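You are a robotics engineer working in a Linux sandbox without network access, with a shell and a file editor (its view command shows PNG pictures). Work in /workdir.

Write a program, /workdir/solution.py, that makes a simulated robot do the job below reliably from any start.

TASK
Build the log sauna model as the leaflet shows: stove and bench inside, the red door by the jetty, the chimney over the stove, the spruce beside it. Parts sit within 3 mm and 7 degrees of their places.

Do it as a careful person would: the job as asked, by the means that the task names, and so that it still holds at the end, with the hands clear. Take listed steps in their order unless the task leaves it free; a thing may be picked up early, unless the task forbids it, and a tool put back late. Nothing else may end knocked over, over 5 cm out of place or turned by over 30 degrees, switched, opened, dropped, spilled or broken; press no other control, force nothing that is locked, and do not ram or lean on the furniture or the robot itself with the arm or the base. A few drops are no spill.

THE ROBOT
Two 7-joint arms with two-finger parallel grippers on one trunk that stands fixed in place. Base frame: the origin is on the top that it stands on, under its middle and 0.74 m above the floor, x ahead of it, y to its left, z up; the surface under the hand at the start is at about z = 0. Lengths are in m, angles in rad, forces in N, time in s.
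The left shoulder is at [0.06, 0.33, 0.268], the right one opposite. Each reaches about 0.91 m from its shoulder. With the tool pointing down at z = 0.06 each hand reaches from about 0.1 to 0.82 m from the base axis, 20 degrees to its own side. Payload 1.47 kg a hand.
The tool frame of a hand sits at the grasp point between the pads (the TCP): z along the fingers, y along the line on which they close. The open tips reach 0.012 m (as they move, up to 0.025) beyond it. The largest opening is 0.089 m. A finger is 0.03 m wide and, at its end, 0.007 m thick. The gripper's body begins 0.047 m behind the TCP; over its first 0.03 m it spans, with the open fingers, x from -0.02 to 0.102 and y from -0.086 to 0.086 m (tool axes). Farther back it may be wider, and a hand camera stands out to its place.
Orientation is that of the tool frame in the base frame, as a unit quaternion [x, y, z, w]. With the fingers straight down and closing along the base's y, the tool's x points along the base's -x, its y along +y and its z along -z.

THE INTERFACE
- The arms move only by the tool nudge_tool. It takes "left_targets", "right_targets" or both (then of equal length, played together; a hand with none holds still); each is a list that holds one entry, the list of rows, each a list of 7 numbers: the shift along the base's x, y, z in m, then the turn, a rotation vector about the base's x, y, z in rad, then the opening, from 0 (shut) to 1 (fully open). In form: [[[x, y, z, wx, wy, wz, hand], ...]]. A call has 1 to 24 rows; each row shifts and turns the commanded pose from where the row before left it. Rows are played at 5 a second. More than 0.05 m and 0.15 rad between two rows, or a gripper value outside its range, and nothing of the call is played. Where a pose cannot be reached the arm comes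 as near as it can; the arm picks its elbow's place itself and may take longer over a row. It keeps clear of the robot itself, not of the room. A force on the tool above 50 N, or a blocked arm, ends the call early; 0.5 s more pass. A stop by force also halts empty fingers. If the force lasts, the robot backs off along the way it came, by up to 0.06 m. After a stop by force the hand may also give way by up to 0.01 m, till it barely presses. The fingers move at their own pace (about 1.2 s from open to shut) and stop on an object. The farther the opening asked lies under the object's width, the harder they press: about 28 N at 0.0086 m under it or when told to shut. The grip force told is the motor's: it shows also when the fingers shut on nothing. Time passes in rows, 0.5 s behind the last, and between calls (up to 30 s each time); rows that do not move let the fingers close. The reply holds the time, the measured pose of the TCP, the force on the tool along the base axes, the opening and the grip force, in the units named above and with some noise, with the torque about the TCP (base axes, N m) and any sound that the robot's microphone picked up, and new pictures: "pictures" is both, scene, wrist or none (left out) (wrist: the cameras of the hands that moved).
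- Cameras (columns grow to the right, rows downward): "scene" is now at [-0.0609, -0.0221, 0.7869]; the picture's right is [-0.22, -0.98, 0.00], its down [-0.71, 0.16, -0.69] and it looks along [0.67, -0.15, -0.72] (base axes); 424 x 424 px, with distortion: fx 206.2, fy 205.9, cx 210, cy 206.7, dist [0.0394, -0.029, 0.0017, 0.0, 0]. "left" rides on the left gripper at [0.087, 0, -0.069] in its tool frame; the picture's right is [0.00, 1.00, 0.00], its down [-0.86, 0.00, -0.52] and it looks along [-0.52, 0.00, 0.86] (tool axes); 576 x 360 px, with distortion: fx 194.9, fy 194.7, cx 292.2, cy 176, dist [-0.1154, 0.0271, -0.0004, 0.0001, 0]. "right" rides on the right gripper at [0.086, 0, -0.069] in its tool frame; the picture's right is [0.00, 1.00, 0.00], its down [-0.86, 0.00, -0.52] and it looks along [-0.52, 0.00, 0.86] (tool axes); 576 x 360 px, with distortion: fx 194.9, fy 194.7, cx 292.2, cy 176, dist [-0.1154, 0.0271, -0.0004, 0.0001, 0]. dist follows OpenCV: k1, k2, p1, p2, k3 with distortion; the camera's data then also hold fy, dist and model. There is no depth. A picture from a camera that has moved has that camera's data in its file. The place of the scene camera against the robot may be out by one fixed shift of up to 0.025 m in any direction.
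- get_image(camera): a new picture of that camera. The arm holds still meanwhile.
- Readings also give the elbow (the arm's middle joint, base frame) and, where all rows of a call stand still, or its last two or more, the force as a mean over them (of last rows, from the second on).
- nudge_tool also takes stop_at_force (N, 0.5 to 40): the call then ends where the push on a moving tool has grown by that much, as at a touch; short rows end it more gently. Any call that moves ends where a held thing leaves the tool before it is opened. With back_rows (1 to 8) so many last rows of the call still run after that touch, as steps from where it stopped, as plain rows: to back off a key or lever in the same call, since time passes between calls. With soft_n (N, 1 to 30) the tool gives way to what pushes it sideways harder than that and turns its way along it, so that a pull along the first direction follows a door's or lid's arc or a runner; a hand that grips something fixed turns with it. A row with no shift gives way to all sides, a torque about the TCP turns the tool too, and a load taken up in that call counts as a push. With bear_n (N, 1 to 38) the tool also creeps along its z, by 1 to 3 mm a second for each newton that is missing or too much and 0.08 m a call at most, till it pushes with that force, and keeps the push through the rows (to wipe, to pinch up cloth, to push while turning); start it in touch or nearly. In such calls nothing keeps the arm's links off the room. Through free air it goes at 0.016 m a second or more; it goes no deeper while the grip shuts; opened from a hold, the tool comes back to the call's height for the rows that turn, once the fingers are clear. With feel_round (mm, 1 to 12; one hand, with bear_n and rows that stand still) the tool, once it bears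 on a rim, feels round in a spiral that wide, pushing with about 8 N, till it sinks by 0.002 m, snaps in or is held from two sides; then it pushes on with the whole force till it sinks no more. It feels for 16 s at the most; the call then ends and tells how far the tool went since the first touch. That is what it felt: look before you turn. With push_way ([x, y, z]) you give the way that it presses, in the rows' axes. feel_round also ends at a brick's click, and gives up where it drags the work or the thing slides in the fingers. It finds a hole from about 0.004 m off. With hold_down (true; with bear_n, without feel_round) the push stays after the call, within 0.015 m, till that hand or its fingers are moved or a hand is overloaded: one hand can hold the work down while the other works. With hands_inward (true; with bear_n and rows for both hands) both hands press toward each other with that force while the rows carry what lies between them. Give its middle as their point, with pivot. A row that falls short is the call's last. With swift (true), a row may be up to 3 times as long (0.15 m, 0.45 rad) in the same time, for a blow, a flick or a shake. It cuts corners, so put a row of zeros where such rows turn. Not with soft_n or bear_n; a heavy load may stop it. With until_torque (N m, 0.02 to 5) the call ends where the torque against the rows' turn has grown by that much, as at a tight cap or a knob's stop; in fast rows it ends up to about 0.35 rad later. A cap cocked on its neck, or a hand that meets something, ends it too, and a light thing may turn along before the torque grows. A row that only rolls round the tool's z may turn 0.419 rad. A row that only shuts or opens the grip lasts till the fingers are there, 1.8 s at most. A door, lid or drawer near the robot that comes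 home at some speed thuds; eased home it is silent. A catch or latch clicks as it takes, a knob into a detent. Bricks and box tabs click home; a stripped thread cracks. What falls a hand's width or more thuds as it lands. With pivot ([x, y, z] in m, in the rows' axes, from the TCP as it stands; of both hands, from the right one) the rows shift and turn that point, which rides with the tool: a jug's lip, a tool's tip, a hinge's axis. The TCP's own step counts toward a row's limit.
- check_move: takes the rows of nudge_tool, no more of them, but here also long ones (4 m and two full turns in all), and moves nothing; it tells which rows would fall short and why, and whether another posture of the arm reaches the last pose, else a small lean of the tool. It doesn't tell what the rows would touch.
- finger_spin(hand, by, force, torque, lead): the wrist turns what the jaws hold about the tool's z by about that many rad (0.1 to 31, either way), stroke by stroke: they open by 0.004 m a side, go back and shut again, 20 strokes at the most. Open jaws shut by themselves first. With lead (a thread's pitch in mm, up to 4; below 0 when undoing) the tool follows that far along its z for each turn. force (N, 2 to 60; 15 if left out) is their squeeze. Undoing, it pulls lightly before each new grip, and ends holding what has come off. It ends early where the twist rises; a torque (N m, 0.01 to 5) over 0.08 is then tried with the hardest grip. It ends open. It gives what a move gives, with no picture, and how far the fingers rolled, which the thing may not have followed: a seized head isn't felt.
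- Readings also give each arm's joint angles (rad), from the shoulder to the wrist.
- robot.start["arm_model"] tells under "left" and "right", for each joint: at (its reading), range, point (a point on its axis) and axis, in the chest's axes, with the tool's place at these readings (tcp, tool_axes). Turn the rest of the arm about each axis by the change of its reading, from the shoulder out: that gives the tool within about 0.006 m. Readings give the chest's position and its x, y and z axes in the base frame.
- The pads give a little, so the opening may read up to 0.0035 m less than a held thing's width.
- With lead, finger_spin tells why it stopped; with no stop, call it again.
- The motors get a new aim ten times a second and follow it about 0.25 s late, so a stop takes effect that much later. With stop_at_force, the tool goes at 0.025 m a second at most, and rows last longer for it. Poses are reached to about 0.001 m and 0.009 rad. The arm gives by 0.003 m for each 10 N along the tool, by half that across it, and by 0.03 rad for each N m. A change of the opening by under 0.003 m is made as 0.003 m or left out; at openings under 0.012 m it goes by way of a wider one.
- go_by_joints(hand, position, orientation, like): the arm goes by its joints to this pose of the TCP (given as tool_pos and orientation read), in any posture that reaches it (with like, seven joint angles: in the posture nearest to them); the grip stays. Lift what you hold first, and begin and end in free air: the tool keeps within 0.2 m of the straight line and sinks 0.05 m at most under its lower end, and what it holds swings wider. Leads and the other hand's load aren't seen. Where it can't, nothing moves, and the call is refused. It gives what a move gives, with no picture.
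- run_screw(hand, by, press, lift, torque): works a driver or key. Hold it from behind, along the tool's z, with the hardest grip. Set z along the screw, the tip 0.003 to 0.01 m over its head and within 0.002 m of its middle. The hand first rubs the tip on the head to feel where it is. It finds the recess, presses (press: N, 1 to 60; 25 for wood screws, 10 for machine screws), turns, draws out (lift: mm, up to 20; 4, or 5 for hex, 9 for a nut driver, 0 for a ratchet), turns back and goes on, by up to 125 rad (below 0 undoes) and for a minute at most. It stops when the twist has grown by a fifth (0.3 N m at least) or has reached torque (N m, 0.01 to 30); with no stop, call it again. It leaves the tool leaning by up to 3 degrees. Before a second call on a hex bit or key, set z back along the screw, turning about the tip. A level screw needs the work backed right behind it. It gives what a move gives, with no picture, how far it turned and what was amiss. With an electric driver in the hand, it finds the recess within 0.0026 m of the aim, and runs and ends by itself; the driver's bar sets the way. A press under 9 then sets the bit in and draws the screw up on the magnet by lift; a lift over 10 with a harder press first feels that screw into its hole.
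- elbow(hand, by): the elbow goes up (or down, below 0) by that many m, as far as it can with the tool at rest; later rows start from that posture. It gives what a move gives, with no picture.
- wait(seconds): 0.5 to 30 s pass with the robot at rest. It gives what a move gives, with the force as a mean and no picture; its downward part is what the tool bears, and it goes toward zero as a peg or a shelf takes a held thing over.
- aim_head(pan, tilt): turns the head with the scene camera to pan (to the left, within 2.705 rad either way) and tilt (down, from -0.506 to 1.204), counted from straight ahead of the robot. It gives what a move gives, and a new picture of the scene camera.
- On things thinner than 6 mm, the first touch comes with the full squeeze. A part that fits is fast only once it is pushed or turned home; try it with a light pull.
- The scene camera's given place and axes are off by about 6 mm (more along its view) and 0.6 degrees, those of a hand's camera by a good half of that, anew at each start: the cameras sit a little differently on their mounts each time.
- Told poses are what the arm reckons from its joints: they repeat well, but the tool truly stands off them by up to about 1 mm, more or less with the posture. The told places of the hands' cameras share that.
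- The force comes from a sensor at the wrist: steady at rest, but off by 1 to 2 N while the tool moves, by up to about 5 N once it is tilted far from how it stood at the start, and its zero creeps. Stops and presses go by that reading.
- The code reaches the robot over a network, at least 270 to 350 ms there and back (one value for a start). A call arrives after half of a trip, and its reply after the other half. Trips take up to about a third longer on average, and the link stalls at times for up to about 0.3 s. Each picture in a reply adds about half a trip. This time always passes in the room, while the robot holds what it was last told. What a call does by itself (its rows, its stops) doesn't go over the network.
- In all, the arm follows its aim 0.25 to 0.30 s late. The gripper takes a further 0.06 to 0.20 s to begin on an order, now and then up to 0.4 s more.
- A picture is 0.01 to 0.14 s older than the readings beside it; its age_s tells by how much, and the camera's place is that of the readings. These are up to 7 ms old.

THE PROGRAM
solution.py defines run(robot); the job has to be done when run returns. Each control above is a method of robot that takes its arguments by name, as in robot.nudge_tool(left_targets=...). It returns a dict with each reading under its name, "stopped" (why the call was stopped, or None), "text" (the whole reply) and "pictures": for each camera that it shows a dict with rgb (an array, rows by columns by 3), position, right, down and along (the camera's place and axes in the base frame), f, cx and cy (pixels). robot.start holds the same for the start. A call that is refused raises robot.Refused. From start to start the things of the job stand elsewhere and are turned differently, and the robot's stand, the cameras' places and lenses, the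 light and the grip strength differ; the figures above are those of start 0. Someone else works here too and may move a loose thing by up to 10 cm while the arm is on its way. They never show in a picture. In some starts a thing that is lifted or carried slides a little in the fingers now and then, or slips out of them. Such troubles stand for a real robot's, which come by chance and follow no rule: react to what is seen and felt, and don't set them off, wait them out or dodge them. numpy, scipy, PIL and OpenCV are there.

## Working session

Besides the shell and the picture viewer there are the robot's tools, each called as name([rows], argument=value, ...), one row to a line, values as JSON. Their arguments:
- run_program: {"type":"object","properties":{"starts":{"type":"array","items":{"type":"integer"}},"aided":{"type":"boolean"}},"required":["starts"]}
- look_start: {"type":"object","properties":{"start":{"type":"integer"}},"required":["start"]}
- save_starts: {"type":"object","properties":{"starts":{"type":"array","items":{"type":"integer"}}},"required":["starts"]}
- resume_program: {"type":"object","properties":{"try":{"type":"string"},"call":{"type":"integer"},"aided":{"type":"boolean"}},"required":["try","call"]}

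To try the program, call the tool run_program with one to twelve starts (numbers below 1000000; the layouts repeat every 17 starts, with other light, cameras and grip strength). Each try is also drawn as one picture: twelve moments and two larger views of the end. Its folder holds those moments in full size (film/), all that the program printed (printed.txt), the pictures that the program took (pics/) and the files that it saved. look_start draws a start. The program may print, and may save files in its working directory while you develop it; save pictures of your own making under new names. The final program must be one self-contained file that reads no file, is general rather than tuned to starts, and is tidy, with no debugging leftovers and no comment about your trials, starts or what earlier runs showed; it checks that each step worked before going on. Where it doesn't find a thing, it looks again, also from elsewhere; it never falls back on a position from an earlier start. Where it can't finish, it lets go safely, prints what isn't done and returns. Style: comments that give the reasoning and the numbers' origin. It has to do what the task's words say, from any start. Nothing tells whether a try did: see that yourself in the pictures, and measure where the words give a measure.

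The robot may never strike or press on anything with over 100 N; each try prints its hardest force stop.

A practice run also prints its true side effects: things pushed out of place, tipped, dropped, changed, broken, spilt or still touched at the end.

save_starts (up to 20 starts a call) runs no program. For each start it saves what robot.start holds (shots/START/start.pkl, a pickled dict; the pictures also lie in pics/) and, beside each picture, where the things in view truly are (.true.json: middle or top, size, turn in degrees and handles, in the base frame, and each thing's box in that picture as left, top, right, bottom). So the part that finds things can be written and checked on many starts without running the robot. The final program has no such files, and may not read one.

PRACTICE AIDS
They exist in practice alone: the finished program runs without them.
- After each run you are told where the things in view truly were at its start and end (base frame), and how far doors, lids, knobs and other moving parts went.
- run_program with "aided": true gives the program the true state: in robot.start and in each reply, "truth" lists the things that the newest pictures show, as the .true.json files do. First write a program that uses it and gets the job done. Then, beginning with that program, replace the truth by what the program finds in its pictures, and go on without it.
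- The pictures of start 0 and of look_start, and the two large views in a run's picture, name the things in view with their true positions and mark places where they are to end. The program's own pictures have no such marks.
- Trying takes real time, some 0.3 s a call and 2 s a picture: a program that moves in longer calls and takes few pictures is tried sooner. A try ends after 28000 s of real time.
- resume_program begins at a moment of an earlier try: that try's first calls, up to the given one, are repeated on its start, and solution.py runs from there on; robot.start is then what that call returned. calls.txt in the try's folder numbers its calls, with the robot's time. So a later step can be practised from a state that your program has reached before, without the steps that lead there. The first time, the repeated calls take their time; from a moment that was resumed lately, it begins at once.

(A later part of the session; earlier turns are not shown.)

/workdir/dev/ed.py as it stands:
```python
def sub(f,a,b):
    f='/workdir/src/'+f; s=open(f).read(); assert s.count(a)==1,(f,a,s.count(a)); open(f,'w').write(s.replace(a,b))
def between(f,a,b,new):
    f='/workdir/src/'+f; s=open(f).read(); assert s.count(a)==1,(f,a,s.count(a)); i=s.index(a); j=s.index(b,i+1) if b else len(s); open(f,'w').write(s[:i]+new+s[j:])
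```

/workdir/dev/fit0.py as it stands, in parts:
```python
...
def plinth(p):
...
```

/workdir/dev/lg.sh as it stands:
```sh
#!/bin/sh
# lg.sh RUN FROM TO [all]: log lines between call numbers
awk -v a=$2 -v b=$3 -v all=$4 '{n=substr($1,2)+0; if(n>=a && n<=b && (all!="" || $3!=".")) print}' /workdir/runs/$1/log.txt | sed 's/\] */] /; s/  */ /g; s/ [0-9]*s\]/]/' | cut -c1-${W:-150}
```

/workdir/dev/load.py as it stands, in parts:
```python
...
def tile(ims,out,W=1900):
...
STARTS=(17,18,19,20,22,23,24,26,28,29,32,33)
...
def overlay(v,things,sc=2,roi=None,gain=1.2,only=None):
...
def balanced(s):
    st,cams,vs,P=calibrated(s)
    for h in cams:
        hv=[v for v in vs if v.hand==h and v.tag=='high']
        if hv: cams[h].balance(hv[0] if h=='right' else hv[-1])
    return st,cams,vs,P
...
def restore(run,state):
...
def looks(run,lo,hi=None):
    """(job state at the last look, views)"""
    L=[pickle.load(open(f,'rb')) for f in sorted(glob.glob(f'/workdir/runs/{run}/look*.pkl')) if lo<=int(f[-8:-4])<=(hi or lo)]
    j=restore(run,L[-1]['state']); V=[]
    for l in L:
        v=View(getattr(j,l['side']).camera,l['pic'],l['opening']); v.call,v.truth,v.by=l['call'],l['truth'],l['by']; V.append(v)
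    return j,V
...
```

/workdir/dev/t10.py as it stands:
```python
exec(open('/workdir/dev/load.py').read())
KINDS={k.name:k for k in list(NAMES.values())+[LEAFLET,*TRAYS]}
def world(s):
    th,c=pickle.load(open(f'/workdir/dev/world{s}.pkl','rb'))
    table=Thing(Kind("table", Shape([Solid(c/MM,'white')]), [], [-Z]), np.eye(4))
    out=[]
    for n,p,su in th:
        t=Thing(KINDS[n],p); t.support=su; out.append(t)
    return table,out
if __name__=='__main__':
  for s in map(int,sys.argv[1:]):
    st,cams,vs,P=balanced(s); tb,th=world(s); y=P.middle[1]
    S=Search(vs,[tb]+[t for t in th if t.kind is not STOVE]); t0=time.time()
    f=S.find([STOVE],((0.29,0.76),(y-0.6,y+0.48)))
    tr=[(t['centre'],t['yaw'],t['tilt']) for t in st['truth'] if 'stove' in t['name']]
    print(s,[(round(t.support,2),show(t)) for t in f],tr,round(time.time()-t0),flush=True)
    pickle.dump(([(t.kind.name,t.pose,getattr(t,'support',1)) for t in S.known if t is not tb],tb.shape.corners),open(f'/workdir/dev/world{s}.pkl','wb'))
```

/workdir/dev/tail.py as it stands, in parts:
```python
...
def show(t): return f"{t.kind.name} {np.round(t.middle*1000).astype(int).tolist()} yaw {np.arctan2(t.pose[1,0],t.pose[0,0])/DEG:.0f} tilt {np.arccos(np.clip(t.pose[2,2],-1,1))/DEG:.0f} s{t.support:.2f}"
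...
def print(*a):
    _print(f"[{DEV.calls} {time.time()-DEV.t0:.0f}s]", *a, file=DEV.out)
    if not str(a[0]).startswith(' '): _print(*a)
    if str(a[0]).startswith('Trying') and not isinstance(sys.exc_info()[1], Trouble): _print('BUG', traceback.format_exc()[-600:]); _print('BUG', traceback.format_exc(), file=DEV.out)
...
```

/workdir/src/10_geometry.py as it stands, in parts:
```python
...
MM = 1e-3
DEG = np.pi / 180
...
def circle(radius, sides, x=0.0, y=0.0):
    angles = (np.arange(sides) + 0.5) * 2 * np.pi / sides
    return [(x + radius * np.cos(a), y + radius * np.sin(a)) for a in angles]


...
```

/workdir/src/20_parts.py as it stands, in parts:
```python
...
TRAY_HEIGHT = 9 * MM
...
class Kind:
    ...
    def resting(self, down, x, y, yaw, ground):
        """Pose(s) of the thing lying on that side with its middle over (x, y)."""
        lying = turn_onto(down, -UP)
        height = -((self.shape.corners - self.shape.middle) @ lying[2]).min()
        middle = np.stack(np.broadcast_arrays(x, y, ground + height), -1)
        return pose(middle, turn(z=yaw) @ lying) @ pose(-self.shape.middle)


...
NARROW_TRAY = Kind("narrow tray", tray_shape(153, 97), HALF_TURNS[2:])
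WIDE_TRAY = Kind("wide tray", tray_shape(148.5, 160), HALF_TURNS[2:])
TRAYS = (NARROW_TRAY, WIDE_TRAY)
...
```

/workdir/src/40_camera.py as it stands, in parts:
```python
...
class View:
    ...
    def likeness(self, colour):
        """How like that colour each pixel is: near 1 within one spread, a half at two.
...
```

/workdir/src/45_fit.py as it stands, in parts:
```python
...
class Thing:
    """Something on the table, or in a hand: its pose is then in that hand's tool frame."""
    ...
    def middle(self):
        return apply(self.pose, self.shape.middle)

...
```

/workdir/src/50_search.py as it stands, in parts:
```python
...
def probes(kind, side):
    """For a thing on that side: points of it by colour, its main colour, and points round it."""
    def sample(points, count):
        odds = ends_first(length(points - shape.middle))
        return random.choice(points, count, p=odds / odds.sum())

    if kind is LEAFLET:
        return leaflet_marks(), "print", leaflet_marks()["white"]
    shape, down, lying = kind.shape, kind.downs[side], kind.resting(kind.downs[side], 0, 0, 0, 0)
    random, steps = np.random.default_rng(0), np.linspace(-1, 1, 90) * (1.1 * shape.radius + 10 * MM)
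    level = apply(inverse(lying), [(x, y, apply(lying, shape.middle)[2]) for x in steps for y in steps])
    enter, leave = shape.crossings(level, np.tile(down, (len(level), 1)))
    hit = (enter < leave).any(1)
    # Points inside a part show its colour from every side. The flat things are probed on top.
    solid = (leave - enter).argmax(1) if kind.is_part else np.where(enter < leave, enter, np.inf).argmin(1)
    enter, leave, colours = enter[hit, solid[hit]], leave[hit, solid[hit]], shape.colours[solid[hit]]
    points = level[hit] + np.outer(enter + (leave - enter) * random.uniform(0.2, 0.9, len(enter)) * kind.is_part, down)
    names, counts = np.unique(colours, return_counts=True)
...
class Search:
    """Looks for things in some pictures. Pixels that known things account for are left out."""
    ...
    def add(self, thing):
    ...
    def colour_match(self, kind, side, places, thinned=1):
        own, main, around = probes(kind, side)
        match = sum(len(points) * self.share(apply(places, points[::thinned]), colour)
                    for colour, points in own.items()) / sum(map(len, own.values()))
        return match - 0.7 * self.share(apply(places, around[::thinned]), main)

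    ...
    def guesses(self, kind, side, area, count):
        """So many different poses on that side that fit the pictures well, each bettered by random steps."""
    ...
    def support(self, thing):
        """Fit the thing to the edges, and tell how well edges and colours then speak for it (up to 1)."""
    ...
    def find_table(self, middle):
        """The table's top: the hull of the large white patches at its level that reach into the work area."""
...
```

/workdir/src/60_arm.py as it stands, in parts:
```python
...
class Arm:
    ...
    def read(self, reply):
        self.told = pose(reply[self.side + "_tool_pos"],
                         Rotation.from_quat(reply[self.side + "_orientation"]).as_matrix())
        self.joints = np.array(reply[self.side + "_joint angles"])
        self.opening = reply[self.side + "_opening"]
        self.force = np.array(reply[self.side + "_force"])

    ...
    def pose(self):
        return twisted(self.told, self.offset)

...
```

```bash
cd /workdir && grep -h "tray \[" runs/0{11,12,13,14,15,16,17,18,19,20}*/log.txt | grep -v take | sort | uniq -c | head -40; for f in runs/0{19,20}*/log.txt; do echo $f; grep "tray \[" $f; done; sed -n 95,125p src/20_parts.py; python3 - <<'E'
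__name__='x'; exec(open('/workdir/dev/t10.py').read())
for s in STARTS:
    tb,th=world(s); print(s,[(show(t),round(t.support,2)) for t in th if t.kind in TRAYS])
E
```

```text
      1 [1008 4263s]      narrow tray [526, 138, 4] yaw 2 tilt 0 s0.50 0
      1 [1008 4263s]      wide tray [535, -417, 4] yaw -0 tilt 0 s0.45 0
      1 [1021 4218s]      narrow tray [536, -216, 4] yaw -0 tilt 0 s0.55 0
      1 [1021 4218s]      wide tray [534, -765, 4] yaw 180 tilt 0 s0.57 0
      1 [1059 4513s]      narrow tray [526, 138, 4] yaw 2 tilt 0 s0.48 0
      1 [1059 4513s]      wide tray [535, -416, 4] yaw 180 tilt 0 s0.49 0
      1 [1239 4974s]      narrow tray [536, -212, 4] yaw 180 tilt 0 s0.56 0
      1 [1239 4974s]      wide tray [534, -765, 4] yaw -0 tilt 0 s0.55 0
      1 [174 855s]      narrow tray [536, -212, 4] yaw -0 tilt 0 s0.58 0
      1 [174 855s]      wide tray [533, -765, 4] yaw -0 tilt 0 s0.34 0
      1 [255 955s]      narrow tray [543, -211, 4] yaw 1 tilt 0 s0.51 0
      1 [255 955s]      wide tray [535, -766, 4] yaw -0 tilt 0 s0.42 0
      1 [33 132s]      narrow tray [525, -218, 4] yaw 178 tilt 0 s0.64 0
      1 [33 132s]      wide tray [537, -765, 4] yaw -180 tilt 0 s0.44 0
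      1 [33 147s]      narrow tray [536, -212, 4] yaw -0 tilt 0 s0.55 0
      1 [33 147s]      wide tray [534, -765, 4] yaw -180 tilt 0 s0.37 0
      1 [33 169s]      narrow tray [536, -214, 4] yaw -180 tilt 0 s0.57 0
      1 [33 169s]      wide tray [534, -767, 4] yaw -0 tilt 0 s0.38 0
      1 [33 228s]      narrow tray [525, -218, 4] yaw 178 tilt 0 s0.66 0
      1 [33 228s]      wide tray [537, -765, 4] yaw -180 tilt 0 s0.43 0
      1 [33 262s]      narrow tray [538, -212, 4] yaw 180 tilt 0 s0.67 0
      1 [33 262s]      wide tray [536, -766, 4] yaw 180 tilt 0 s0.49 0
      1 [33 297s]      narrow tray [536, -212, 4] yaw 180 tilt 0 s0.57 0
      1 [33 297s]      wide tray [534, -765, 4] yaw -180 tilt 0 s0.40 0
      1 [34 193s]      narrow tray [523, -218, 4] yaw 178 tilt 0 s0.63 0
      1 [34 193s]      wide tray [497, -765, 4] yaw 180 tilt 0 s0.21 0
      1 [35 140s]      narrow tray [531, -119, 4] yaw -177 tilt 0 s0.62 0
      1 [35 140s]      wide tray [533, -665, 4] yaw -180 tilt 0 s0.35 0
      1 [35 180s]      narrow tray [536, -212, 4] yaw 180 tilt 0 s0.58 0
      1 [35 180s]      wide tray [490, -765, 4] yaw 0 tilt 0 s0.19 0
      1 [35 213s]      narrow tray [536, -212, 4] yaw 180 tilt 0 s0.56 0
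      1 [35 213s]      wide tray [489, -765, 4] yaw 180 tilt 0 s0.19 0
      1 [38 202s]      narrow tray [525, -218, 4] yaw 178 tilt 0 s0.64 0
      1 [38 202s]      wide tray [537, -765, 4] yaw -180 tilt 0 s0.38 0
      1 [40 152s]    narrow tray [535, 85, 4] yaw 0 tilt 0 s0.59 0
      1 [40 152s]    wide tray [531, -469, 4] yaw 2 tilt 0 s0.38 0
      1 [40 158s]    narrow tray [522, 79, 4] yaw 4 tilt 0 s0.56 0
      1 [40 158s]    wide tray [539, -468, 4] yaw 1 tilt 0 s0.43 0
      1 [42 230s]      narrow tray [523, 137, 4] yaw 2 tilt 0 s0.53 0
      1 [42 230s]      wide tray [535, -418, 4] yaw -0 tilt 0 s0.41 0
runs/019_start22/log.txt
[42 230s]      narrow tray [523, 137, 4] yaw 2 tilt 0 s0.53 0
[42 230s]      wide tray [535, -418, 4] yaw -0 tilt 0 s0.41 0
[659 2744s]      narrow tray [526, 138, 4] yaw 2 tilt 0 s0.43 0
[659 2744s]      wide tray [534, -417, 4] yaw -0 tilt 0 s0.44 0
[955 3984s]      narrow tray [526, 137, 4] yaw 2 tilt 0 s0.46 0
[955 3984s]      wide tray [535, -416, 4] yaw 180 tilt 0 s0.47 0
[1008 4263s]      narrow tray [526, 138, 4] yaw 2 tilt 0 s0.50 0
[1008 4263s]      wide tray [535, -417, 4] yaw -0 tilt 0 s0.45 0
[1059 4513s]      narrow tray [526, 138, 4] yaw 2 tilt 0 s0.48 0
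[1059 4513s]      wide tray [535, -416, 4] yaw 180 tilt 0 s0.49 0
runs/019_start29/log.txt
[38 202s]      narrow tray [525, -218, 4] yaw 178 tilt 0 s0.64 0
[38 202s]      wide tray [537, -765, 4] yaw -180 tilt 0 s0.38 0
runs/019_start33/log.txt
[35 213s]      narrow tray [536, -212, 4] yaw 180 tilt 0 s0.56 0
[35 213s]      wide tray [489, -765, 4] yaw 180 tilt 0 s0.19 0
[174 855s]      narrow tray [536, -212, 4] yaw -0 tilt 0 s0.58 0
[174 855s]      wide tray [533, -765, 4] yaw -0 tilt 0 s0.34 0
[1021 4218s]      narrow tray [536, -216, 4] yaw -0 tilt 0 s0.55 0
[1021 4218s]      wide tray [534, -765, 4] yaw 180 tilt 0 s0.57 0
[1239 4974s]      narrow tray [536, -212, 4] yaw 180 tilt 0 s0.56 0
[1239 4974s]      wide tray [534, -765, 4] yaw -0 tilt 0 s0.55 0
runs/020_start35/log.txt
[33 169s]      narrow tray [536, -214, 4] yaw -180 tilt 0 s0.57 0
[33 169s]      wide tray [534, -767, 4] yaw -0 tilt 0 s0.38 0
runs/020_start39/log.txt
[43 202s]      narrow tray [524, 135, 4] yaw 2 tilt 0 s0.59 0
[43 202s]      wide tray [536, -415, 4] yaw 0 tilt 0 s0.47 0
[637 2140s]      narrow tray [524, 139, 4] yaw 2 tilt 0 s0.53 0
[637 2140s]      wide tray [534, -415, 4] yaw 180 tilt 0 s0.46 0
runs/020_start43/log.txt
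[43 214s]      narrow tray [534, 84, 4] yaw 180 tilt 0 s0.53 0
[43 214s]      wide tray [537, -465, 4] yaw 0 tilt 0 s0.43 0
runs/020_start46/log.txt
[34 193s]      narrow tray [523, -218, 4] yaw 178 tilt 0 s0.63 0
[34 193s]      wide tray [497, -765, 4] yaw 180 tilt 0 s0.21 0
[559 1938s]      narrow tray [522, -218, 4] yaw 178 tilt 0 s0.58 0
[559 1938s]      wide tray [521, -753, 4] yaw 91 tilt 0 s0.30 0
        solids += [box(x - 7, x + 7, y - NOTCH, y + NOTCH, LAWN, 24, "wood")
                   for y in (CABIN_Y - SIDE_WALL, CABIN_Y + SIDE_WALL)]
    return Shape(solids, 3 * MM)


def tray_shape(x, y):
    """A board with a felt on it."""
    return Shape([box(-x, x, -y, y, 0, 8.4, "pale"), box(4 - x, x - 4, 4 - y, y - 4, 8.4, 8.7, "felt")], 5 * MM)


LEAFLET_FACE = pose(rotation=turn(y=-30 * DEG))    # an A3 board that leans back, from its lower edge's middle


def leaflet_shape():
    def sheet(back, front, left, right, low, high, colour):
        return Solid(apply(LEAFLET_FACE, box(back, front, left, right, low, high, colour).corners) / MM, colour)

    gussets = [prism([(-5, 0), (-160, 0), (-120, 200)], y - 3, y + 3, "white", axis=1) for y in (-140, 140)]
    return Shape([sheet(-4, 0, -211, 211, 3, 300, "white"), sheet(0, 0.2, 112, 175, 28, 83, "iron"),
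                  box(-165, -2, -211, 211, 0, 3, "white")] + gussets, 4 * MM)


def leaflet_marks():
    """Points on the leaflet's twelve pictures, on the paper between them and on its dark plan view."""
    def spots(across, up, reach):
        return apply(LEAFLET_FACE, MM * np.array([(0, a + i, b + j) for a in across for b in up
                                                  for i, j in circle(reach, 3)]))

    rows = (50, 125, 215)
    return {"white": spots((-203, -102, 0, 102, 203), rows, 3), "print": spots((-152, -51, 51, 152), rows, 10),
            "iron": spots((128, 143, 158), (42, 55, 68), 5)}
17 [('narrow tray [536, 86, 4] yaw -180 tilt 0', np.float64(0.53)), ('wide tray [532, -467, 4] yaw -179 tilt 0', np.float64(0.45))]
18 [('narrow tray [535, -212, 4] yaw -0 tilt 0', np.float64(0.66)), ('wide tray [534, -765, 4] yaw -180 tilt 0', np.float64(0.41))]
19 [('narrow tray [539, -213, 4] yaw 180 tilt 0', np.float64(0.6)), ('wide tray [537, -765, 4] yaw -180 tilt 0', np.float64(0.48))]
20 [('narrow tray [524, 80, 4] yaw 4 tilt 0', np.float64(0.57)), ('wide tray [539, -466, 4] yaw -179 tilt 0', np.float64(0.46))]
22 [('narrow tray [523, 135, 4] yaw 2 tilt 0', np.float64(0.54)), ('wide tray [535, -418, 4] yaw -180 tilt 0', np.float64(0.39))]
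23 [('narrow tray [532, -119, 4] yaw 3 tilt 0', np.float64(0.63)), ('wide tray [534, -664, 4] yaw -180 tilt 0', np.float64(0.39))]
24 [('narrow tray [528, 375, 4] yaw 179 tilt 0', np.float64(0.47)), ('wide tray [537, -166, 4] yaw -180 tilt 0', np.float64(0.35))]
26 [('narrow tray [535, 87, 4] yaw 180 tilt 0', np.float64(0.62)), ('wide tray [534, -466, 4] yaw 0 tilt 0', np.float64(0.46))]
28 [('narrow tray [536, 84, 4] yaw 180 tilt 0', np.float64(0.66)), ('wide tray [536, -465, 4] yaw -180 tilt 0', np.float64(0.45))]
29 [('narrow tray [525, -218, 4] yaw 178 tilt 0', np.float64(0.61)), ('wide tray [537, -765, 4] yaw -180 tilt 0', np.float64(0.44))]
32 [('narrow tray [536, -212, 4] yaw 180 tilt 0', np.float64(0.61)), ('wide tray [535, -764, 4] yaw -180 tilt 0', np.float64(0.45))]
33 [('narrow tray [536, -212, 4] yaw -0 tilt 0', np.float64(0.58)), ('wide tray [535, -763, 4] yaw -180 tilt 0', np.float64(0.38))]grep: runs/014*/log.txt: No such file or directory
grep: runs/015*/log.txt: No such file or directory
grep: runs/016*/log.txt: No such file or directory
```

```bash
cd /workdir && cat src/45_fit.py | sed -n 1,160p; ls runs/020_start46 | head -30 | tr '\n' ' '
```

```text
# ---------------------------------------------------------------------------
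# Exact poses from edges
# ---------------------------------------------------------------------------

class Thing:
    """Something on the table, or in a hand: its pose is then in that hand's tool frame."""

    def __init__(self, kind, place, held=False):
        self.kind, self.pose, self.held = kind, place, held
        self.support = 0.0      # how well the pictures speak for this pose
        self.examined = 0       # how often close pictures from three sides have been taken of it
        self.redness = 0.0      # of a log's middle

    @property
    def shape(self):
        return self.kind.shape

    @property
    def middle(self):
        return apply(self.pose, self.shape.middle)

    def lies_on(self, plinth):
        return (np.abs(apply(inverse(plinth.pose), self.middle)) < plinth.shape.high)[:2].all()

    def frame(self, view):
        """From the frame that the pose is given in to the camera's."""
        return inverse(view.pose) @ view.tool if self.held else inverse(view.pose)

    def seen_from(self, view):
        return self.frame(view) @ self.pose


def unhidden(view, points, things):
    """Which of the points (camera frame) are in the picture and behind neither the hand nor these things."""
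    seen = view.read(view.open_pixels, view.camera.project(points))
    for thing in things:
        if seen.any():
            back = inverse(thing.seen_from(view))
            seen[seen] = ~thing.shape.hides(apply(back, points[seen]), back[:3, 3])
    return seen


def facing(edges, eye):
    """Which edge points show from the eye (or from a stack of eyes), if nothing stands in front of them."""
    front1, front2 = (eye @ normal.T > (edges.point * normal).sum(1) for normal in (edges.n1, edges.n2))
    return edges.sharp & (front1 | front2) | edges.convex & (front1 != front2)


def visible_edges(view, thing, others):
    """Numbers of the thing's edge points that should show in the picture."""
    edges, place = thing.shape.edges, thing.seen_from(view)
    chosen = np.flatnonzero(facing(edges, inverse(place)[:3, 3]))
    points = apply(place, edges.point[chosen] + 0.15 * MM * edges.outward[chosen])
    return chosen[unhidden(view, points, [thing] + [other for other in others if other is not thing])]


def nearest_edges(view, pixels, normals, reach):
    """How far along each normal the picture has an edge (the strongest near one), and a weight for it."""
    steps = np.arange(-reach - 1, reach + 1.01, 0.25)
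    profile = 0
    for aside in (-1, 0, 1):
        where = pixels[:, None] + steps[:, None] * normals[:, None] + aside * (normals[:, None, ::-1] * [1, -1])
        profile = profile + cv2.remap(view.rgb, where.astype(np.float32), None, cv2.INTER_CUBIC) / 3
    slope, steps = length(profile[:, 6:] - profile[:, :-6]), steps[4:-4]
    before, here, after = slope[:, :-2], slope[:, 1:-1], slope[:, 2:]
    merit = here * ((here >= after) & (here > before)) * np.exp(-(steps / reach) ** 2)
    best = np.arange(len(merit)), merit.argmax(1)
    between = 0.125 * (before - after)[best] / np.minimum((before - 2 * here + after)[best], -1e-6)
    # Grain and noise make slopes of up to about 6 grey levels.
    weight = np.clip((here[best] - 6) / 25, 0, 1) * (merit[best] > 0)
    return steps[best[1]] + np.clip(between, -0.25, 0.25), weight


def refine(doubts, views, others=(), camera=None, reaches=(4, 3, 2, 1.5, 1.5)):
    """Move things till their edges lie on those of the pictures (Gauss-Newton, from wide to narrow).

    doubts maps each thing to how far its present pose may be out (a twist's six standard deviations;
    None holds it fast). With camera, that camera's place on its mount is fitted too.
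    Returns, for each thing, the share of its visible edges that the pictures bear out."""
    things = list(doubts)
    start = [thing.pose for thing in things]
    # The mount is stated to be off by a few mm and tenths of a degree.
    spread = [np.full(6, 1e-7) if d is None else d for d in doubts.values()] + [[5 * MM] * 3 + [0.01] * 3]
    stiffness = 1 / np.concatenate(spread) ** 2
    others = things + [other for other in others if other not in doubts]
    for count, reach in enumerate(reaches):
        if count in (0, len(reaches) - 2):
            pairs = [(k, view, visible_edges(view, thing, others)) for k, thing in enumerate(things) for view in views]
        away = [twist_between(before, thing.pose) for before, thing in zip(start, things)]
        away.append(twist_between(np.eye(4), camera.correction) if camera else np.zeros(6))
        normal, right = np.diag(stiffness), -stiffness * np.concatenate(away)
        agreed, shown = np.zeros(len(things)), np.zeros(len(things))
        for k, view, chosen in pairs:
            if len(chosen) < 5:
                continue
            thing, project = things[k], view.camera.project
            place = thing.seen_from(view)
            points = apply(place, thing.shape.edges.point[chosen])
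            pixels = project(points)
            gradient = (project(points[:, None] + 1e-5 * np.eye(3)) - pixels[:, None]) / 1e-5
            tangents = np.einsum("ni,nij->nj", thing.shape.edges.along[chosen] @ place[:3, :3].T, gradient)
            normals = unit(tangents[:, ::-1] * [1, -1])
            offset, weight = nearest_edges(view, pixels, normals, reach)
            agreed[k] += (np.minimum(3 * weight, 1) * (np.abs(offset) < 1)).sum()
            shown[k] += len(chosen)
            # Points nearer than 2 pixels to each other tell no more than one would.
            weight *= np.minimum(length(tangents) * thing.shape.spacing / 2, 1) / (1 + (3 * offset / reach) ** 2)
            pull = np.einsum("nij,nj->ni", gradient, normals)
            turned = thing.frame(view)[:3, :3]
            jacobian = np.c_[pull @ turned, np.cross(points - place[:3, 3], pull) @ turned,
                             -pull, np.cross(pull, points)]
            jacobian[:, 6:] *= view.camera is camera
            unknowns = np.r_[6 * k:6 * k + 6, -6:0]
            normal[np.ix_(unknowns, unknowns)] += jacobian.T @ (jacobian * weight[:, None])
            right[unknowns] += jacobian.T @ (offset * weight)
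        *steps, mount_step = np.linalg.solve(normal, right).reshape(-1, 6)
        for thing, step in zip(things, steps):
            thing.pose = twisted(thing.pose, step)
        if camera:
            camera.correction = camera.correction @ twisted(np.eye(4), mount_step)
    return dict(zip(things, agreed / np.maximum(shown, 1)))


def best_fit(thing, starts, doubts, views, others=(), handicaps=0.0):
    """Fit a thing from several poses, since an edge is easily taken for its neighbour. The fit that
    is borne out best, less its handicap, is kept; its share of edges borne out is returned."""
    fits, others = [Thing(thing.kind, start, thing.held) for start in starts], [t for t in others if t is not thing]
    agreed = np.array([refine({fit: doubts}, views, others, reaches=(2.5, 2, 1.5, 1.5))[fit] for fit in fits])
    best = np.argmax(agreed - handicaps)
    thing.pose = fits[best].pose
    return agreed[best]


def edge_match(thing, places, views):
    """How near the pictures' edges would lie to the thing's own in each of these poses (up to 1)."""
    edges = thing.shape.edges
    some = np.linspace(0, len(edges.point) - 1, 150 if edges.sharp.mean() > 0.5 else 300).astype(int)
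    edges = SimpleNamespace(**{name: column[some] for name, column in vars(edges).items()})
    total, count = 0, 1e-9
    for view in views:
        seen = thing.frame(view) @ places
        pixels, onward = (view.camera.project(apply(seen, edges.point + step * edges.along).astype(np.float32))
                          for step in (0, MM))
        shown = facing(edges, inverse(seen)[:, :3, 3]) & view.read(view.open_pixels, pixels)
        layer = np.rint(np.arctan2(*(onward - pixels).T[::-1]).T * 8 / np.pi).astype(int) % 8
        total, count = total + (view.read(view.edge_nearness, pixels, layer) * shown).sum(1) / 255, count + shown.sum(1)
    return total / count


def doubt(across, up, lean, yaw):
    """Standard deviations of a pose, in mm and degrees."""
    return np.array([across * MM, across * MM, up * MM, lean * DEG, lean * DEG, yaw * DEG])


calls.txt film film.png final.pkl log.txt look0006.pkl look0008.pkl look0010.pkl look0012.pkl look0014.pkl look0016.pkl look0018.pkl look0020.pkl look0022.pkl look0024.pkl look0026.pkl look0028.pkl look0030.pkl look0032.pkl look0034.pkl look0037.pkl look0039.pkl look0041.pkl look0044.pkl look0048.pkl look0052.pkl look0055.pkl look0057.pkl look0059.pkl look0061.pkl 
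```

```bash
cd /workdir && cat src/40_camera.py; W=150 dev/lg.sh 020_start46 0 36 all | grep look
```

```text
# ---------------------------------------------------------------------------
# Pictures
# ---------------------------------------------------------------------------

# Colours as measured on the parts against the table's white: ln(red / green), ln(green / blue) and the
# mean ln of the three, then their spreads. Shade changes the last one most.
COLOURS = {
    "wood": ((0.27, 0.4, -0.8), (0.08, 0.11, 0.55)), "pale": ((0.14, 0.23, -0.2), (0.05, 0.07, 0.35)),
    "brick": ((0.56, 0.2, -1.2), (0.15, 0.12, 0.4)), "red": ((0.5, 0.0, -1.0), (0.15, 0.1, 0.4)),
    "grass": ((-0.18, 0.4, -0.7), (0.07, 0.12, 0.4)), "fir": ((-0.28, 0.25, -1.15), (0.1, 0.1, 0.35)),
    "water": ((-0.31, -0.17, -0.3), (0.1, 0.07, 0.3)), "slate": ((0.0, -0.04, -1.25), (0.05, 0.05, 0.23)),
    "iron": ((0.0, -0.01, -1.35), (0.06, 0.06, 0.28)), "stone": ((0.02, 0.01, -0.28), (0.04, 0.04, 0.16)),
    "bark": ((0.3, 0.3, -1.2), (0.2, 0.2, 0.5)), "glass": ((0.1, 0.15, -0.7), (0.2, 0.3, 0.6)),
    "white": ((0.01, 0.02, -0.05), (0.04, 0.05, 0.2)),
}


class Camera:
    """A hand camera's lens, and how it truly sits on its mount (found by calibration)."""

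    def __init__(self, picture):
        self.height, self.width = picture["rgb"].shape[:2]
        self.focal = np.array([picture["f"], picture["fy"]])
        self.centre = np.array([picture["cx"], picture["cy"]])
        self.distortion = np.array(picture["dist"], float)
        self.correction = np.eye(4)
        self.white = None

    def balance(self, view):
        """Take the white from a wide picture of the table, which is the brightest large thing in it."""
        pixels = view.rgb[view.open_pixels]
        least = pixels.min(1)
        self.white = np.median(pixels[least > np.percentile(least, 75)], 0)

    def project(self, points):
        """Pixels of points in the camera's frame; what lies beside or behind it lands off the picture."""
        k1, k2, p1, p2, _ = self.distortion.tolist()
        (fx, fy), (cx, cy) = self.focal.tolist(), self.centre.tolist()
        depth = np.maximum(points[..., 2], 1e-4)
        x, y = (points[..., 0] / depth).clip(-2.5, 2.5), (points[..., 1] / depth).clip(-2.5, 2.5)
        r2 = x * x + y * y
        scale = 1 + r2 * (k1 + k2 * r2) + 2 * p1 * y + 2 * p2 * x
        return np.stack([(x * scale + p2 * r2) * fx + cx, (y * scale + p1 * r2) * fy + cy], -1)

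    def rays(self):
        """The line of sight of every pixel."""
        pixels = np.stack(np.meshgrid(np.arange(self.width), np.arange(self.height)), -1).astype(float)
        matrix = np.c_[np.diag([*self.focal, 0])[:, :2], [*self.centre, 1]]
        flat = cv2.undistortPointsIter(pixels.reshape(-1, 1, 2), matrix, self.distortion, None, None, (3, 40, 1e-4))
        return unit(np.dstack([flat.reshape(pixels.shape), np.ones(pixels.shape[:2])]))

    def past_the_hand(self, opening_mm, correction):
        """The pixels that look past the hand itself, less a rim of 3 pixels."""
        eye = inverse(CAMERA_MOUNT @ np.frombuffer(correction).reshape(4, 4))
        hand = np.zeros((self.height, self.width), np.uint8)
        for solid in hand_shape(opening_mm * MM).solids:
            points = apply(eye, solid.corners)
            if solid.colour in ("pad", "finger"):
                cv2.fillConvexPoly(hand, cv2.convexHull(np.rint(self.project(points)).astype(np.int32)), 1)
        # The front edge of the gripper's body cuts off the foot of the picture.
        hand[int(self.project(apply(eye, [0.026, 0, -0.046]))[1]):] = 1
        return cv2.erode(1 - hand, np.ones((7, 7)), borderValue=0) > 0


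class View:
    """One picture of a hand camera."""

    def __init__(self, camera, picture, opening):
        self.camera, self.opening = camera, opening
        self.rgb = picture["rgb"].astype(np.float32)
        axes = np.transpose([picture["right"], picture["down"], picture["along"]])
        self.told = pose(picture["position"], Rotation.from_matrix(axes).as_matrix())
        # The camera's told place agrees with the pictures better than the tool's told place does.
        self.tool = self.told @ inverse(CAMERA_MOUNT)

    @property
    def pose(self):
        return self.told @ self.camera.correction

    def project(self, points):
        back = inverse(self.pose).astype(points.dtype)
        return self.camera.project(apply(back, points.reshape(-1, 3)).reshape(points.shape))

    def read(self, image, pixels, layer=0):
        """An image's values at the nearest pixels; beyond the picture, those of its border."""
        column = (pixels[..., 0] + 0.5).clip(0, self.camera.width - 1).astype(int)
        row = (pixels[..., 1] + 0.5).clip(0, self.camera.height - 1).astype(int)
        return image.ravel()[(layer * self.camera.height + row) * self.camera.width + column]

    @functools.lru_cache(maxsize=60)
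    def likeness(self, colour):
        """How like that colour each pixel is: near 1 within one spread, a half at two.
        Of the colours that are not listed it is only known that they are not white."""
        if colour not in COLOURS:
            return 1 - self.likeness("white")
        red, green, blue = cv2.split(np.log(cv2.GaussianBlur(self.rgb, (0, 0), 0.6) / self.camera.white + 0.03))
        measures = red - green, green - blue, (red + green + blue) / 3
        off = sum(((measure - usual) / spread) ** 2 for measure, usual, spread in zip(measures, *COLOURS[colour]))
        return 1 / (1 + (off / 4) ** 2)

    def edge_nearness(self):
        """For eight directions: 255 on the picture's edges that run that way, fading over 4 pixels."""
        smooth = cv2.GaussianBlur(np.log(self.rgb + 12), (0, 0), 0.9)
        slopes = np.stack([cv2.Sobel(smooth, -1, 1, 0), cv2.Sobel(smooth, -1, 0, 1)], -1)
        slope = np.take_along_axis(slopes, length(slopes).argmax(2)[..., None, None], 2)[:, :, 0]
        on_edge = cv2.Canny(*cv2.split((100 * slope).astype(np.int16)), 15, 30, L2gradient=True) > 0
        maps = []
        for angle in np.arange(8) * np.pi / 8:
            along = np.abs(unit(slope) @ [np.cos(angle), np.sin(angle)]) < np.sin(20 * DEG)
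            away = cv2.distanceTransform(1 - (on_edge & along).astype(np.uint8), cv2.DIST_L2, 3)
            maps.append(255 * np.maximum(1 - away / 4, 0))
        return np.array(maps, np.uint8)

    @property
    def open_pixels(self):
        return self.camera.past_the_hand(round(self.opening / MM), self.camera.correction.round(4).tobytes())


[6] . r play/look t12 [ 520.3 -150.2 330. ] o88.7 [-0.2 0.2 0.1] 
[8] . r play/look t17 [ 520.2 -420.4 330. ] o88.7 [0. 0.2 0.2] 
[10] . r play/look t27 [ 519.5 -654.2 329.5] o88.7 [0.1 0.2 0. ] 
[12] . r play/look t32 [ 537.9 -456.3 145. ] o88.7 [ 0.2 0.1 -0.1] 
[14] . r play/look t38 [ 547.4 -437.1 145.4] o88.7 [ 0. 0.2 -0.2] 
[16] . r play/look t46 [ 534.2 -469.9 144. ] o88.7 [-0.1 0.4 0. ] 
[18] . r play/look t50 [ 459.4 -830.1 210.1] o88.7 [0.2 0.3 0.1] 
[20] . r play/look t53 [ 401.3 -777.5 189.6] o88.7 [0. 0.1 0.3] 
[22] . r play/look t56 [ 560.2 -725.9 209.9] o88.7 [0.1 0.3 0.1] 
[24] . r play/look t59 [ 449.7 -611. 189.8] o88.7 [0.1 0.4 0. ] 
[26] . r play/look t64 [ 560.2 -496. 210.1] o88.7 [ 0. 0.5 -0.1] 
[28] . r play/look t67 [ 449.9 -380.9 190.4] o88.7 [0.2 0.2 0.1] 
[30] . r play/look t71 [ 559.9 -266.1 210.4] o88.7 [0. 0. 0.1] 
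[32] . r play/look t75 [ 450.4 -151.4 190. ] o88.7 [0. 0.1 0.1] 
[34] . r play/look t80 [559.9 -36.7 209.6] o88.7 [ 0.1 0.2 -0.1] 
```

```bash
cd /workdir && cat > dev/t9.py <<'E'
__name__='x'; exec(open('/workdir/dev/t10.py').read())
run='020_start46'
j,V=looks(run,18,34)
st=sorted(glob.glob(f'runs/{run}/state*.pkl')); print(st[:3])
j2=restore(run,int(st[1][-8:-4]))
S=Search(V,[j.plinth]); tb=S.find_table(j.plinth.middle)
y=j.plinth.middle[1]
for t in j2.fixtures[1:3]: S.add(t)
area=((0.42,0.65),(y-0.5,y))
t0=time.time()
for m,p in S.guesses(WIDE_TRAY,0,area,6):
    t=Thing(WIDE_TRAY,p); a=show(t); s=S.support(t); print(round(m,2),a,'->',show(t),round(s,2))
print(time.time()-t0)
t=Thing(WIDE_TRAY,pose([0.537,-0.765,0])); print(S.colour_match(WIDE_TRAY,0,t.pose[None]), S.support(t), show(t))
ims=[overlay(v,[t],1) for v in V[:4]]+[cv2.cvtColor((255*v.likeness('felt')).astype('u1'),cv2.COLOR_GRAY2BGR) for v in V[1:3]]
tile(ims,'v/a.png',1750)
print(probes(WIDE_TRAY,0)[0].keys(), {k:len(v) for k,v in probes(WIDE_TRAY,0)[0].items()})
E
OMP_NUM_THREADS=1 python3 dev/t9.py
```

```text
['runs/020_start46/state0000.pkl', 'runs/020_start46/state0083.pkl', 'runs/020_start46/state0105.pkl']
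0.55 wide tray [534, -762, 4] yaw 179 tilt 0 -> wide tray [534, -765, 4] yaw -180 tilt 0 0.41
0.5 wide tray [523, -845, 4] yaw 81 tilt 0 -> wide tray [523, -847, 4] yaw 81 tilt 0 0.1
0.49 wide tray [485, -794, 4] yaw 113 tilt 0 -> wide tray [483, -796, 4] yaw 114 tilt 0 0.1
0.48 wide tray [558, -769, 4] yaw 111 tilt 0 -> wide tray [558, -770, 4] yaw 109 tilt 0 0.11
0.52 wide tray [542, -785, 4] yaw 14 tilt 0 -> wide tray [542, -782, 4] yaw 12 tilt 0 0.1
0.48 wide tray [540, -798, 4] yaw 158 tilt 0 -> wide tray [540, -797, 4] yaw 159 tilt 0 0.11
2.496715784072876
[0.497] 0.40581122363579697 wide tray [534, -765, 4] yaw 0 tilt 0
dict_keys([np.str_('felt')]) {np.str_('felt'): 139}
```

View /workdir/v/a.png

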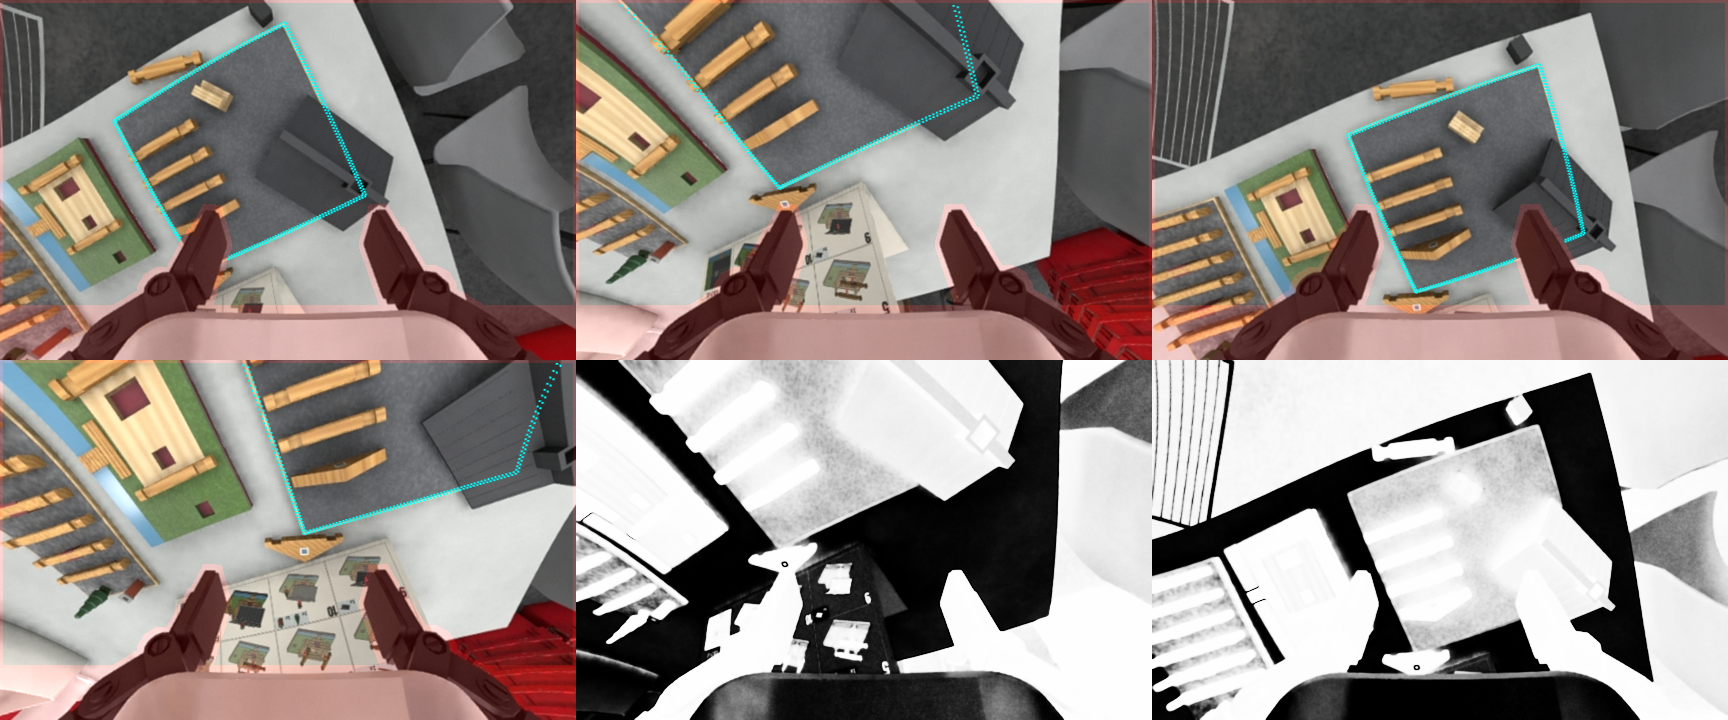

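```bash
cd /workdir && cat > dev/e.py <<'E'
exec(open('/workdir/dev/ed.py').read())
sub('src/50_search.py','''    shape, down, lying = kind.shape, kind.downs[side], kind.resting(kind.downs[side], 0, 0, 0, 0)
''','''    if kind in TRAYS:
        # Parts may hide a tray's corners, so it is told by its whole outline.
        outline = np.array([(*way / np.abs(way).max(), 0) for way in circle(1, 150)])
        inside, outside = (outline * (kind.shape.high + aside) + TRAY_HEIGHT / 2 * Z for aside in (-9 * MM, 9 * MM))
        return {"felt": inside}, "felt", outside
    shape, down, lying = kind.shape, kind.downs[side], kind.resting(kind.downs[side], 0, 0, 0, 0)
''')
E
python3 dev/e.py; grep -n "def circle" -A4 src/10_geometry.py
cat > dev/t9.py <<'E'
__name__='x'; exec(open('/workdir/dev/t10.py').read())
import re
def test(tag,V,P):
    S=Search(V,[P]); tb=S.find_table(P.middle); y=P.middle[1]
    for kind,area in ((NARROW_TRAY,((0.42, 0.65), (y, y + 0.45))),(WIDE_TRAY,((0.42,0.65),(y-0.5,y)))):
        o=[]
        for m,p in S.guesses(kind,0,area,4):
            t=Thing(kind,p); s=S.support(t); o.append(f"{m:.2f} {np.round(t.middle[:2]*1000).astype(int)} {np.arctan2(t.pose[1,0],t.pose[0,0])/DEG:.0f} s{s:.2f}")
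        print(tag,kind.name[:1],' | '.join(o),flush=True)
for run,lo,hi in (('020_start46',18,34),('020_start46',541,559),('019_start33',19,35),('020_start35',17,33),('020_start39',20,43),('020_start43',20,43)):
    j,V=looks(run,lo,hi); test(run,V,j.plinth)
for s in STARTS:
    st,cams,vs,P=balanced(s); test(s,vs,P)
E
OMP_NUM_THREADS=1 python3 dev/t9.py
```

```text
117:def circle(radius, sides, x=0.0, y=0.0):
118-    angles = (np.arange(sides) + 0.5) * 2 * np.pi / sides
119-    return [(x + radius * np.cos(a), y + radius * np.sin(a)) for a in angles]
120-
121-
020_start46 n 0.65 [ 518 -222] 178 s0.54 | 0.46 [ 574 -280] 88 s0.22 | 0.43 [ 515 -258] 28 s0.11 | 0.59 [ 518 -222] 178 s0.54
020_start46 w 0.55 [ 534 -765] -180 s0.41 | 0.50 [ 523 -847] 81 s0.10 | 0.49 [ 483 -796] 114 s0.10 | 0.48 [ 558 -770] 109 s0.11
020_start46 n 0.63 [ 519 -222] 178 s0.47 | 0.48 [ 470 -216] -2 s0.31 | 0.38 [ 519 -262] 31 s0.08 | 0.53 [ 522 -222] 178 s0.57
020_start46 w 0.52 [ 494 -765] -179 s0.24 | 0.49 [ 522 -842] 81 s0.10 | 0.48 [ 503 -753] 91 s0.21 | 0.50 [ 528 -775] -14 s0.11
019_start33 n 0.67 [ 532 -216] 180 s0.52 | 0.50 [ 524 -273] 92 s0.12 | 0.48 [ 588 -273] 90 s0.21 | 0.64 [ 532 -216] -0 s0.52
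019_start33 w 0.58 [ 488 -765] -180 s0.18 | 0.53 [ 499 -772] 114 s0.00 | 0.52 [ 453 -790] 165 s0.07 | 0.51 [ 471 -758] 127 s0.00
020_start35 n 0.67 [ 532 -214] 180 s0.52 | 0.44 [ 481 -275] 91 s0.14 | 0.44 [ 587 -274] 90 s0.19 | 0.67 [ 532 -214] 180 s0.54
020_start35 w 0.65 [ 534 -767] 0 s0.38 | 0.57 [ 545 -756] 90 s0.31 | 0.57 [ 544 -843] 88 s0.12 | 0.53 [ 572 -786] 33 s0.07
020_start39 n 0.63 [525 136] 1 s0.52 | 0.44 [511  77] 95 s0.10 | 0.44 [584  81] 93 s0.18 | 0.49 [528 118] 172 s0.25
020_start39 w 0.66 [ 537 -415] -180 s0.54 | 0.52 [ 547 -403] 90 s0.36 | 0.64 [ 537 -415] 0 s0.54 | 0.50 [ 525 -475] 84 s0.14
020_start43 n 0.62 [534  86] 179 s0.46 | 0.47 [541  69] 165 s0.13 | 0.58 [533  88] 0 s0.55 | 0.40 [586  26] 89 s0.14
020_start43 w 0.67 [ 536 -465] -180 s0.46 | 0.54 [ 547 -454] 90 s0.32 | 0.49 [ 545 -485] 21 s0.10 | 0.49 [ 559 -426] 58 s0.08
17 n 0.60 [536  85] 1 s0.49 | 0.48 [483  25] 91 s0.18 | 0.45 [533  48] 161 s0.16 | 0.43 [527  51] 24 s0.18
17 w 0.62 [ 532 -467] -178 s0.42 | 0.52 [ 507 -466] 162 s0.14 | 0.46 [ 552 -472] 109 s0.11 | 0.49 [ 477 -509] 175 s0.09
18 n 0.71 [ 535 -212] 180 s0.60 | 0.72 [ 534 -212] -0 s0.63 | 0.60 [ 534 -215] 179 s0.52 | 0.45 [ 587 -273] 90 s0.13
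18 w 0.63 [ 534 -765] -180 s0.41 | 0.56 [ 542 -843] 88 s0.15 | 0.55 [ 531 -839] 178 s0.18 | 0.53 [ 545 -754] 91 s0.25
19 n 0.70 [ 535 -213] -0 s0.52 | 0.62 [ 535 -213] 0 s0.49 | 0.47 [ 589 -275] 89 s0.13 | 0.68 [ 538 -213] 180 s0.60
19 w 0.73 [ 537 -766] -180 s0.47 | 0.61 [ 525 -755] 90 s0.25 | 0.58 [ 565 -788] 108 s0.13 | 0.56 [ 483 -773] 141 s0.17
20 n 0.60 [521  79] 4 s0.52 | 0.64 [522  78] -177 s0.49 | 0.42 [518  49] 25 s0.17 | 0.41 [582  24] 95 s0.13
20 w 0.63 [ 539 -466] -179 s0.47 | 0.61 [ 539 -466] 1 s0.46 | 0.50 [ 492 -495] 137 s0.13 | 0.49 [ 566 -493] 109 s0.14
22 n 0.60 [524 135] 2 s0.54 | 0.47 [537  77] 96 s0.14 | 0.43 [527  92] 156 s0.15 | 0.41 [525 102] 28 s0.14
22 w 0.64 [ 535 -417] 0 s0.37 | 0.52 [ 520 -464] 88 s0.12 | 0.52 [ 484 -435] 115 s0.13 | 0.64 [ 535 -418] -180 s0.38
23 n 0.65 [ 532 -119] 3 s0.63 | 0.48 [ 480 -182] 93 s0.14 | 0.51 [ 530 -121] 4 s0.52 | 0.59 [ 531 -123] -178 s0.54
23 w 0.63 [ 532 -664] 180 s0.32 | 0.59 [ 522 -653] 90 s0.32 | 0.57 [ 526 -717] 93 s0.14 | 0.49 [ 563 -649] 155 s0.11
24 n 0.56 [528 373] 180 s0.45 | 0.48 [517 353] 10 s0.18 | 0.46 [530 362] 170 s0.18 | 0.41 [521 313] 89 s0.12
24 w 0.57 [ 537 -166] -180 s0.32 | 0.47 [ 547 -180] 22 s0.10 | 0.48 [ 506 -233] 167 s0.00 | 0.48 [ 476 -166] -179 s0.17
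26 n 0.60 [534  87] 180 s0.57 | 0.56 [534  85] 179 s0.53 | 0.42 [523 114] 38 s0.14 | 0.41 [535  71] 135 s0.12
26 w 0.65 [ 534 -466] 0 s0.45 | 0.55 [ 544 -456] 90 s0.23 | 0.53 [ 523 -525] 90 s0.15 | 0.54 [ 547 -486] 17 s0.14
28 n 0.64 [536  88] 180 s0.62 | 0.52 [535  83] 179 s0.51 | 0.44 [527  67] 27 s0.11 | 0.41 [480  25] 89 s0.12
28 w 0.70 [ 536 -465] -180 s0.42 | 0.56 [ 546 -454] 90 s0.25 | 0.53 [ 551 -548] 93 s0.10 | 0.52 [ 536 -532] -180 s0.16
29 n 0.68 [ 525 -218] 178 s0.61 | 0.47 [ 516 -250] 24 s0.15 | 0.47 [ 576 -281] 88 s0.13 | 0.68 [ 525 -218] 178 s0.61
29 w 0.57 [ 537 -765] -180 s0.43 | 0.52 [ 475 -793] 123 s0.15 | 0.51 [ 562 -769] 110 s0.14 | 0.51 [ 542 -797] 159 s0.14
32 n 0.65 [ 536 -213] 180 s0.57 | 0.49 [ 481 -275] 90 s0.12 | 0.57 [ 536 -217] 180 s0.53 | 0.46 [ 497 -232] 10 s0.15
32 w 0.65 [ 535 -764] -180 s0.45 | 0.54 [ 567 -752] 105 s0.10 | 0.51 [ 444 -767] -178 s0.15 | 0.55 [ 518 -757] 170 s0.14
33 n 0.68 [ 532 -212] -0 s0.50 | 0.52 [ 531 -238] 12 s0.14 | 0.50 [ 530 -272] 90 s0.12 | 0.68 [ 534 -215] 179 s0.39
33 w 0.59 [ 492 -765] -179 s0.16 | 0.53 [ 494 -773] 106 s0.00 | 0.57 [ 535 -765] -180 s0.36 | 0.50 [ 507 -752] 150 s0.08Traceback (most recent call last):
  File "/workdir/dev/e.py", line 2, in <module>
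    sub('src/50_search.py','''    shape, down, lying = kind.shape, kind.downs[side], kind.resting(kind.downs[side], 0, 0, 0, 0)
    ~~~^^^^^^^^^^^^^^^^^^^^^^^^^^^^^^^^^^^^^^^^^^^^^^^^^^^^^^^^^^^^^^^^^^^^^^^^^^^^^^^^^^^^^^^^^^^^^^^^^^^^^^^^^^^^^^^^^^^^^^^^
    ''','''    if kind in TRAYS:
    ^^^^^^^^^^^^^^^^^^^^^^^^^^^^
    ...<4 lines>...
        shape, down, lying = kind.shape, kind.downs[side], kind.resting(kind.downs[side], 0, 0, 0, 0)
        ^^^^^^^^^^^^^^^^^^^^^^^^^^^^^^^^^^^^^^^^^^^^^^^^^^^^^^^^^^^^^^^^^^^^^^^^^^^^^^^^^^^^^^^^^^^^^
    ''')
    ^^^^
  File "<string>", line 2, in sub
FileNotFoundError: [Errno 2] No such file or directory: '/workdir/src/src/50_search.py'
```

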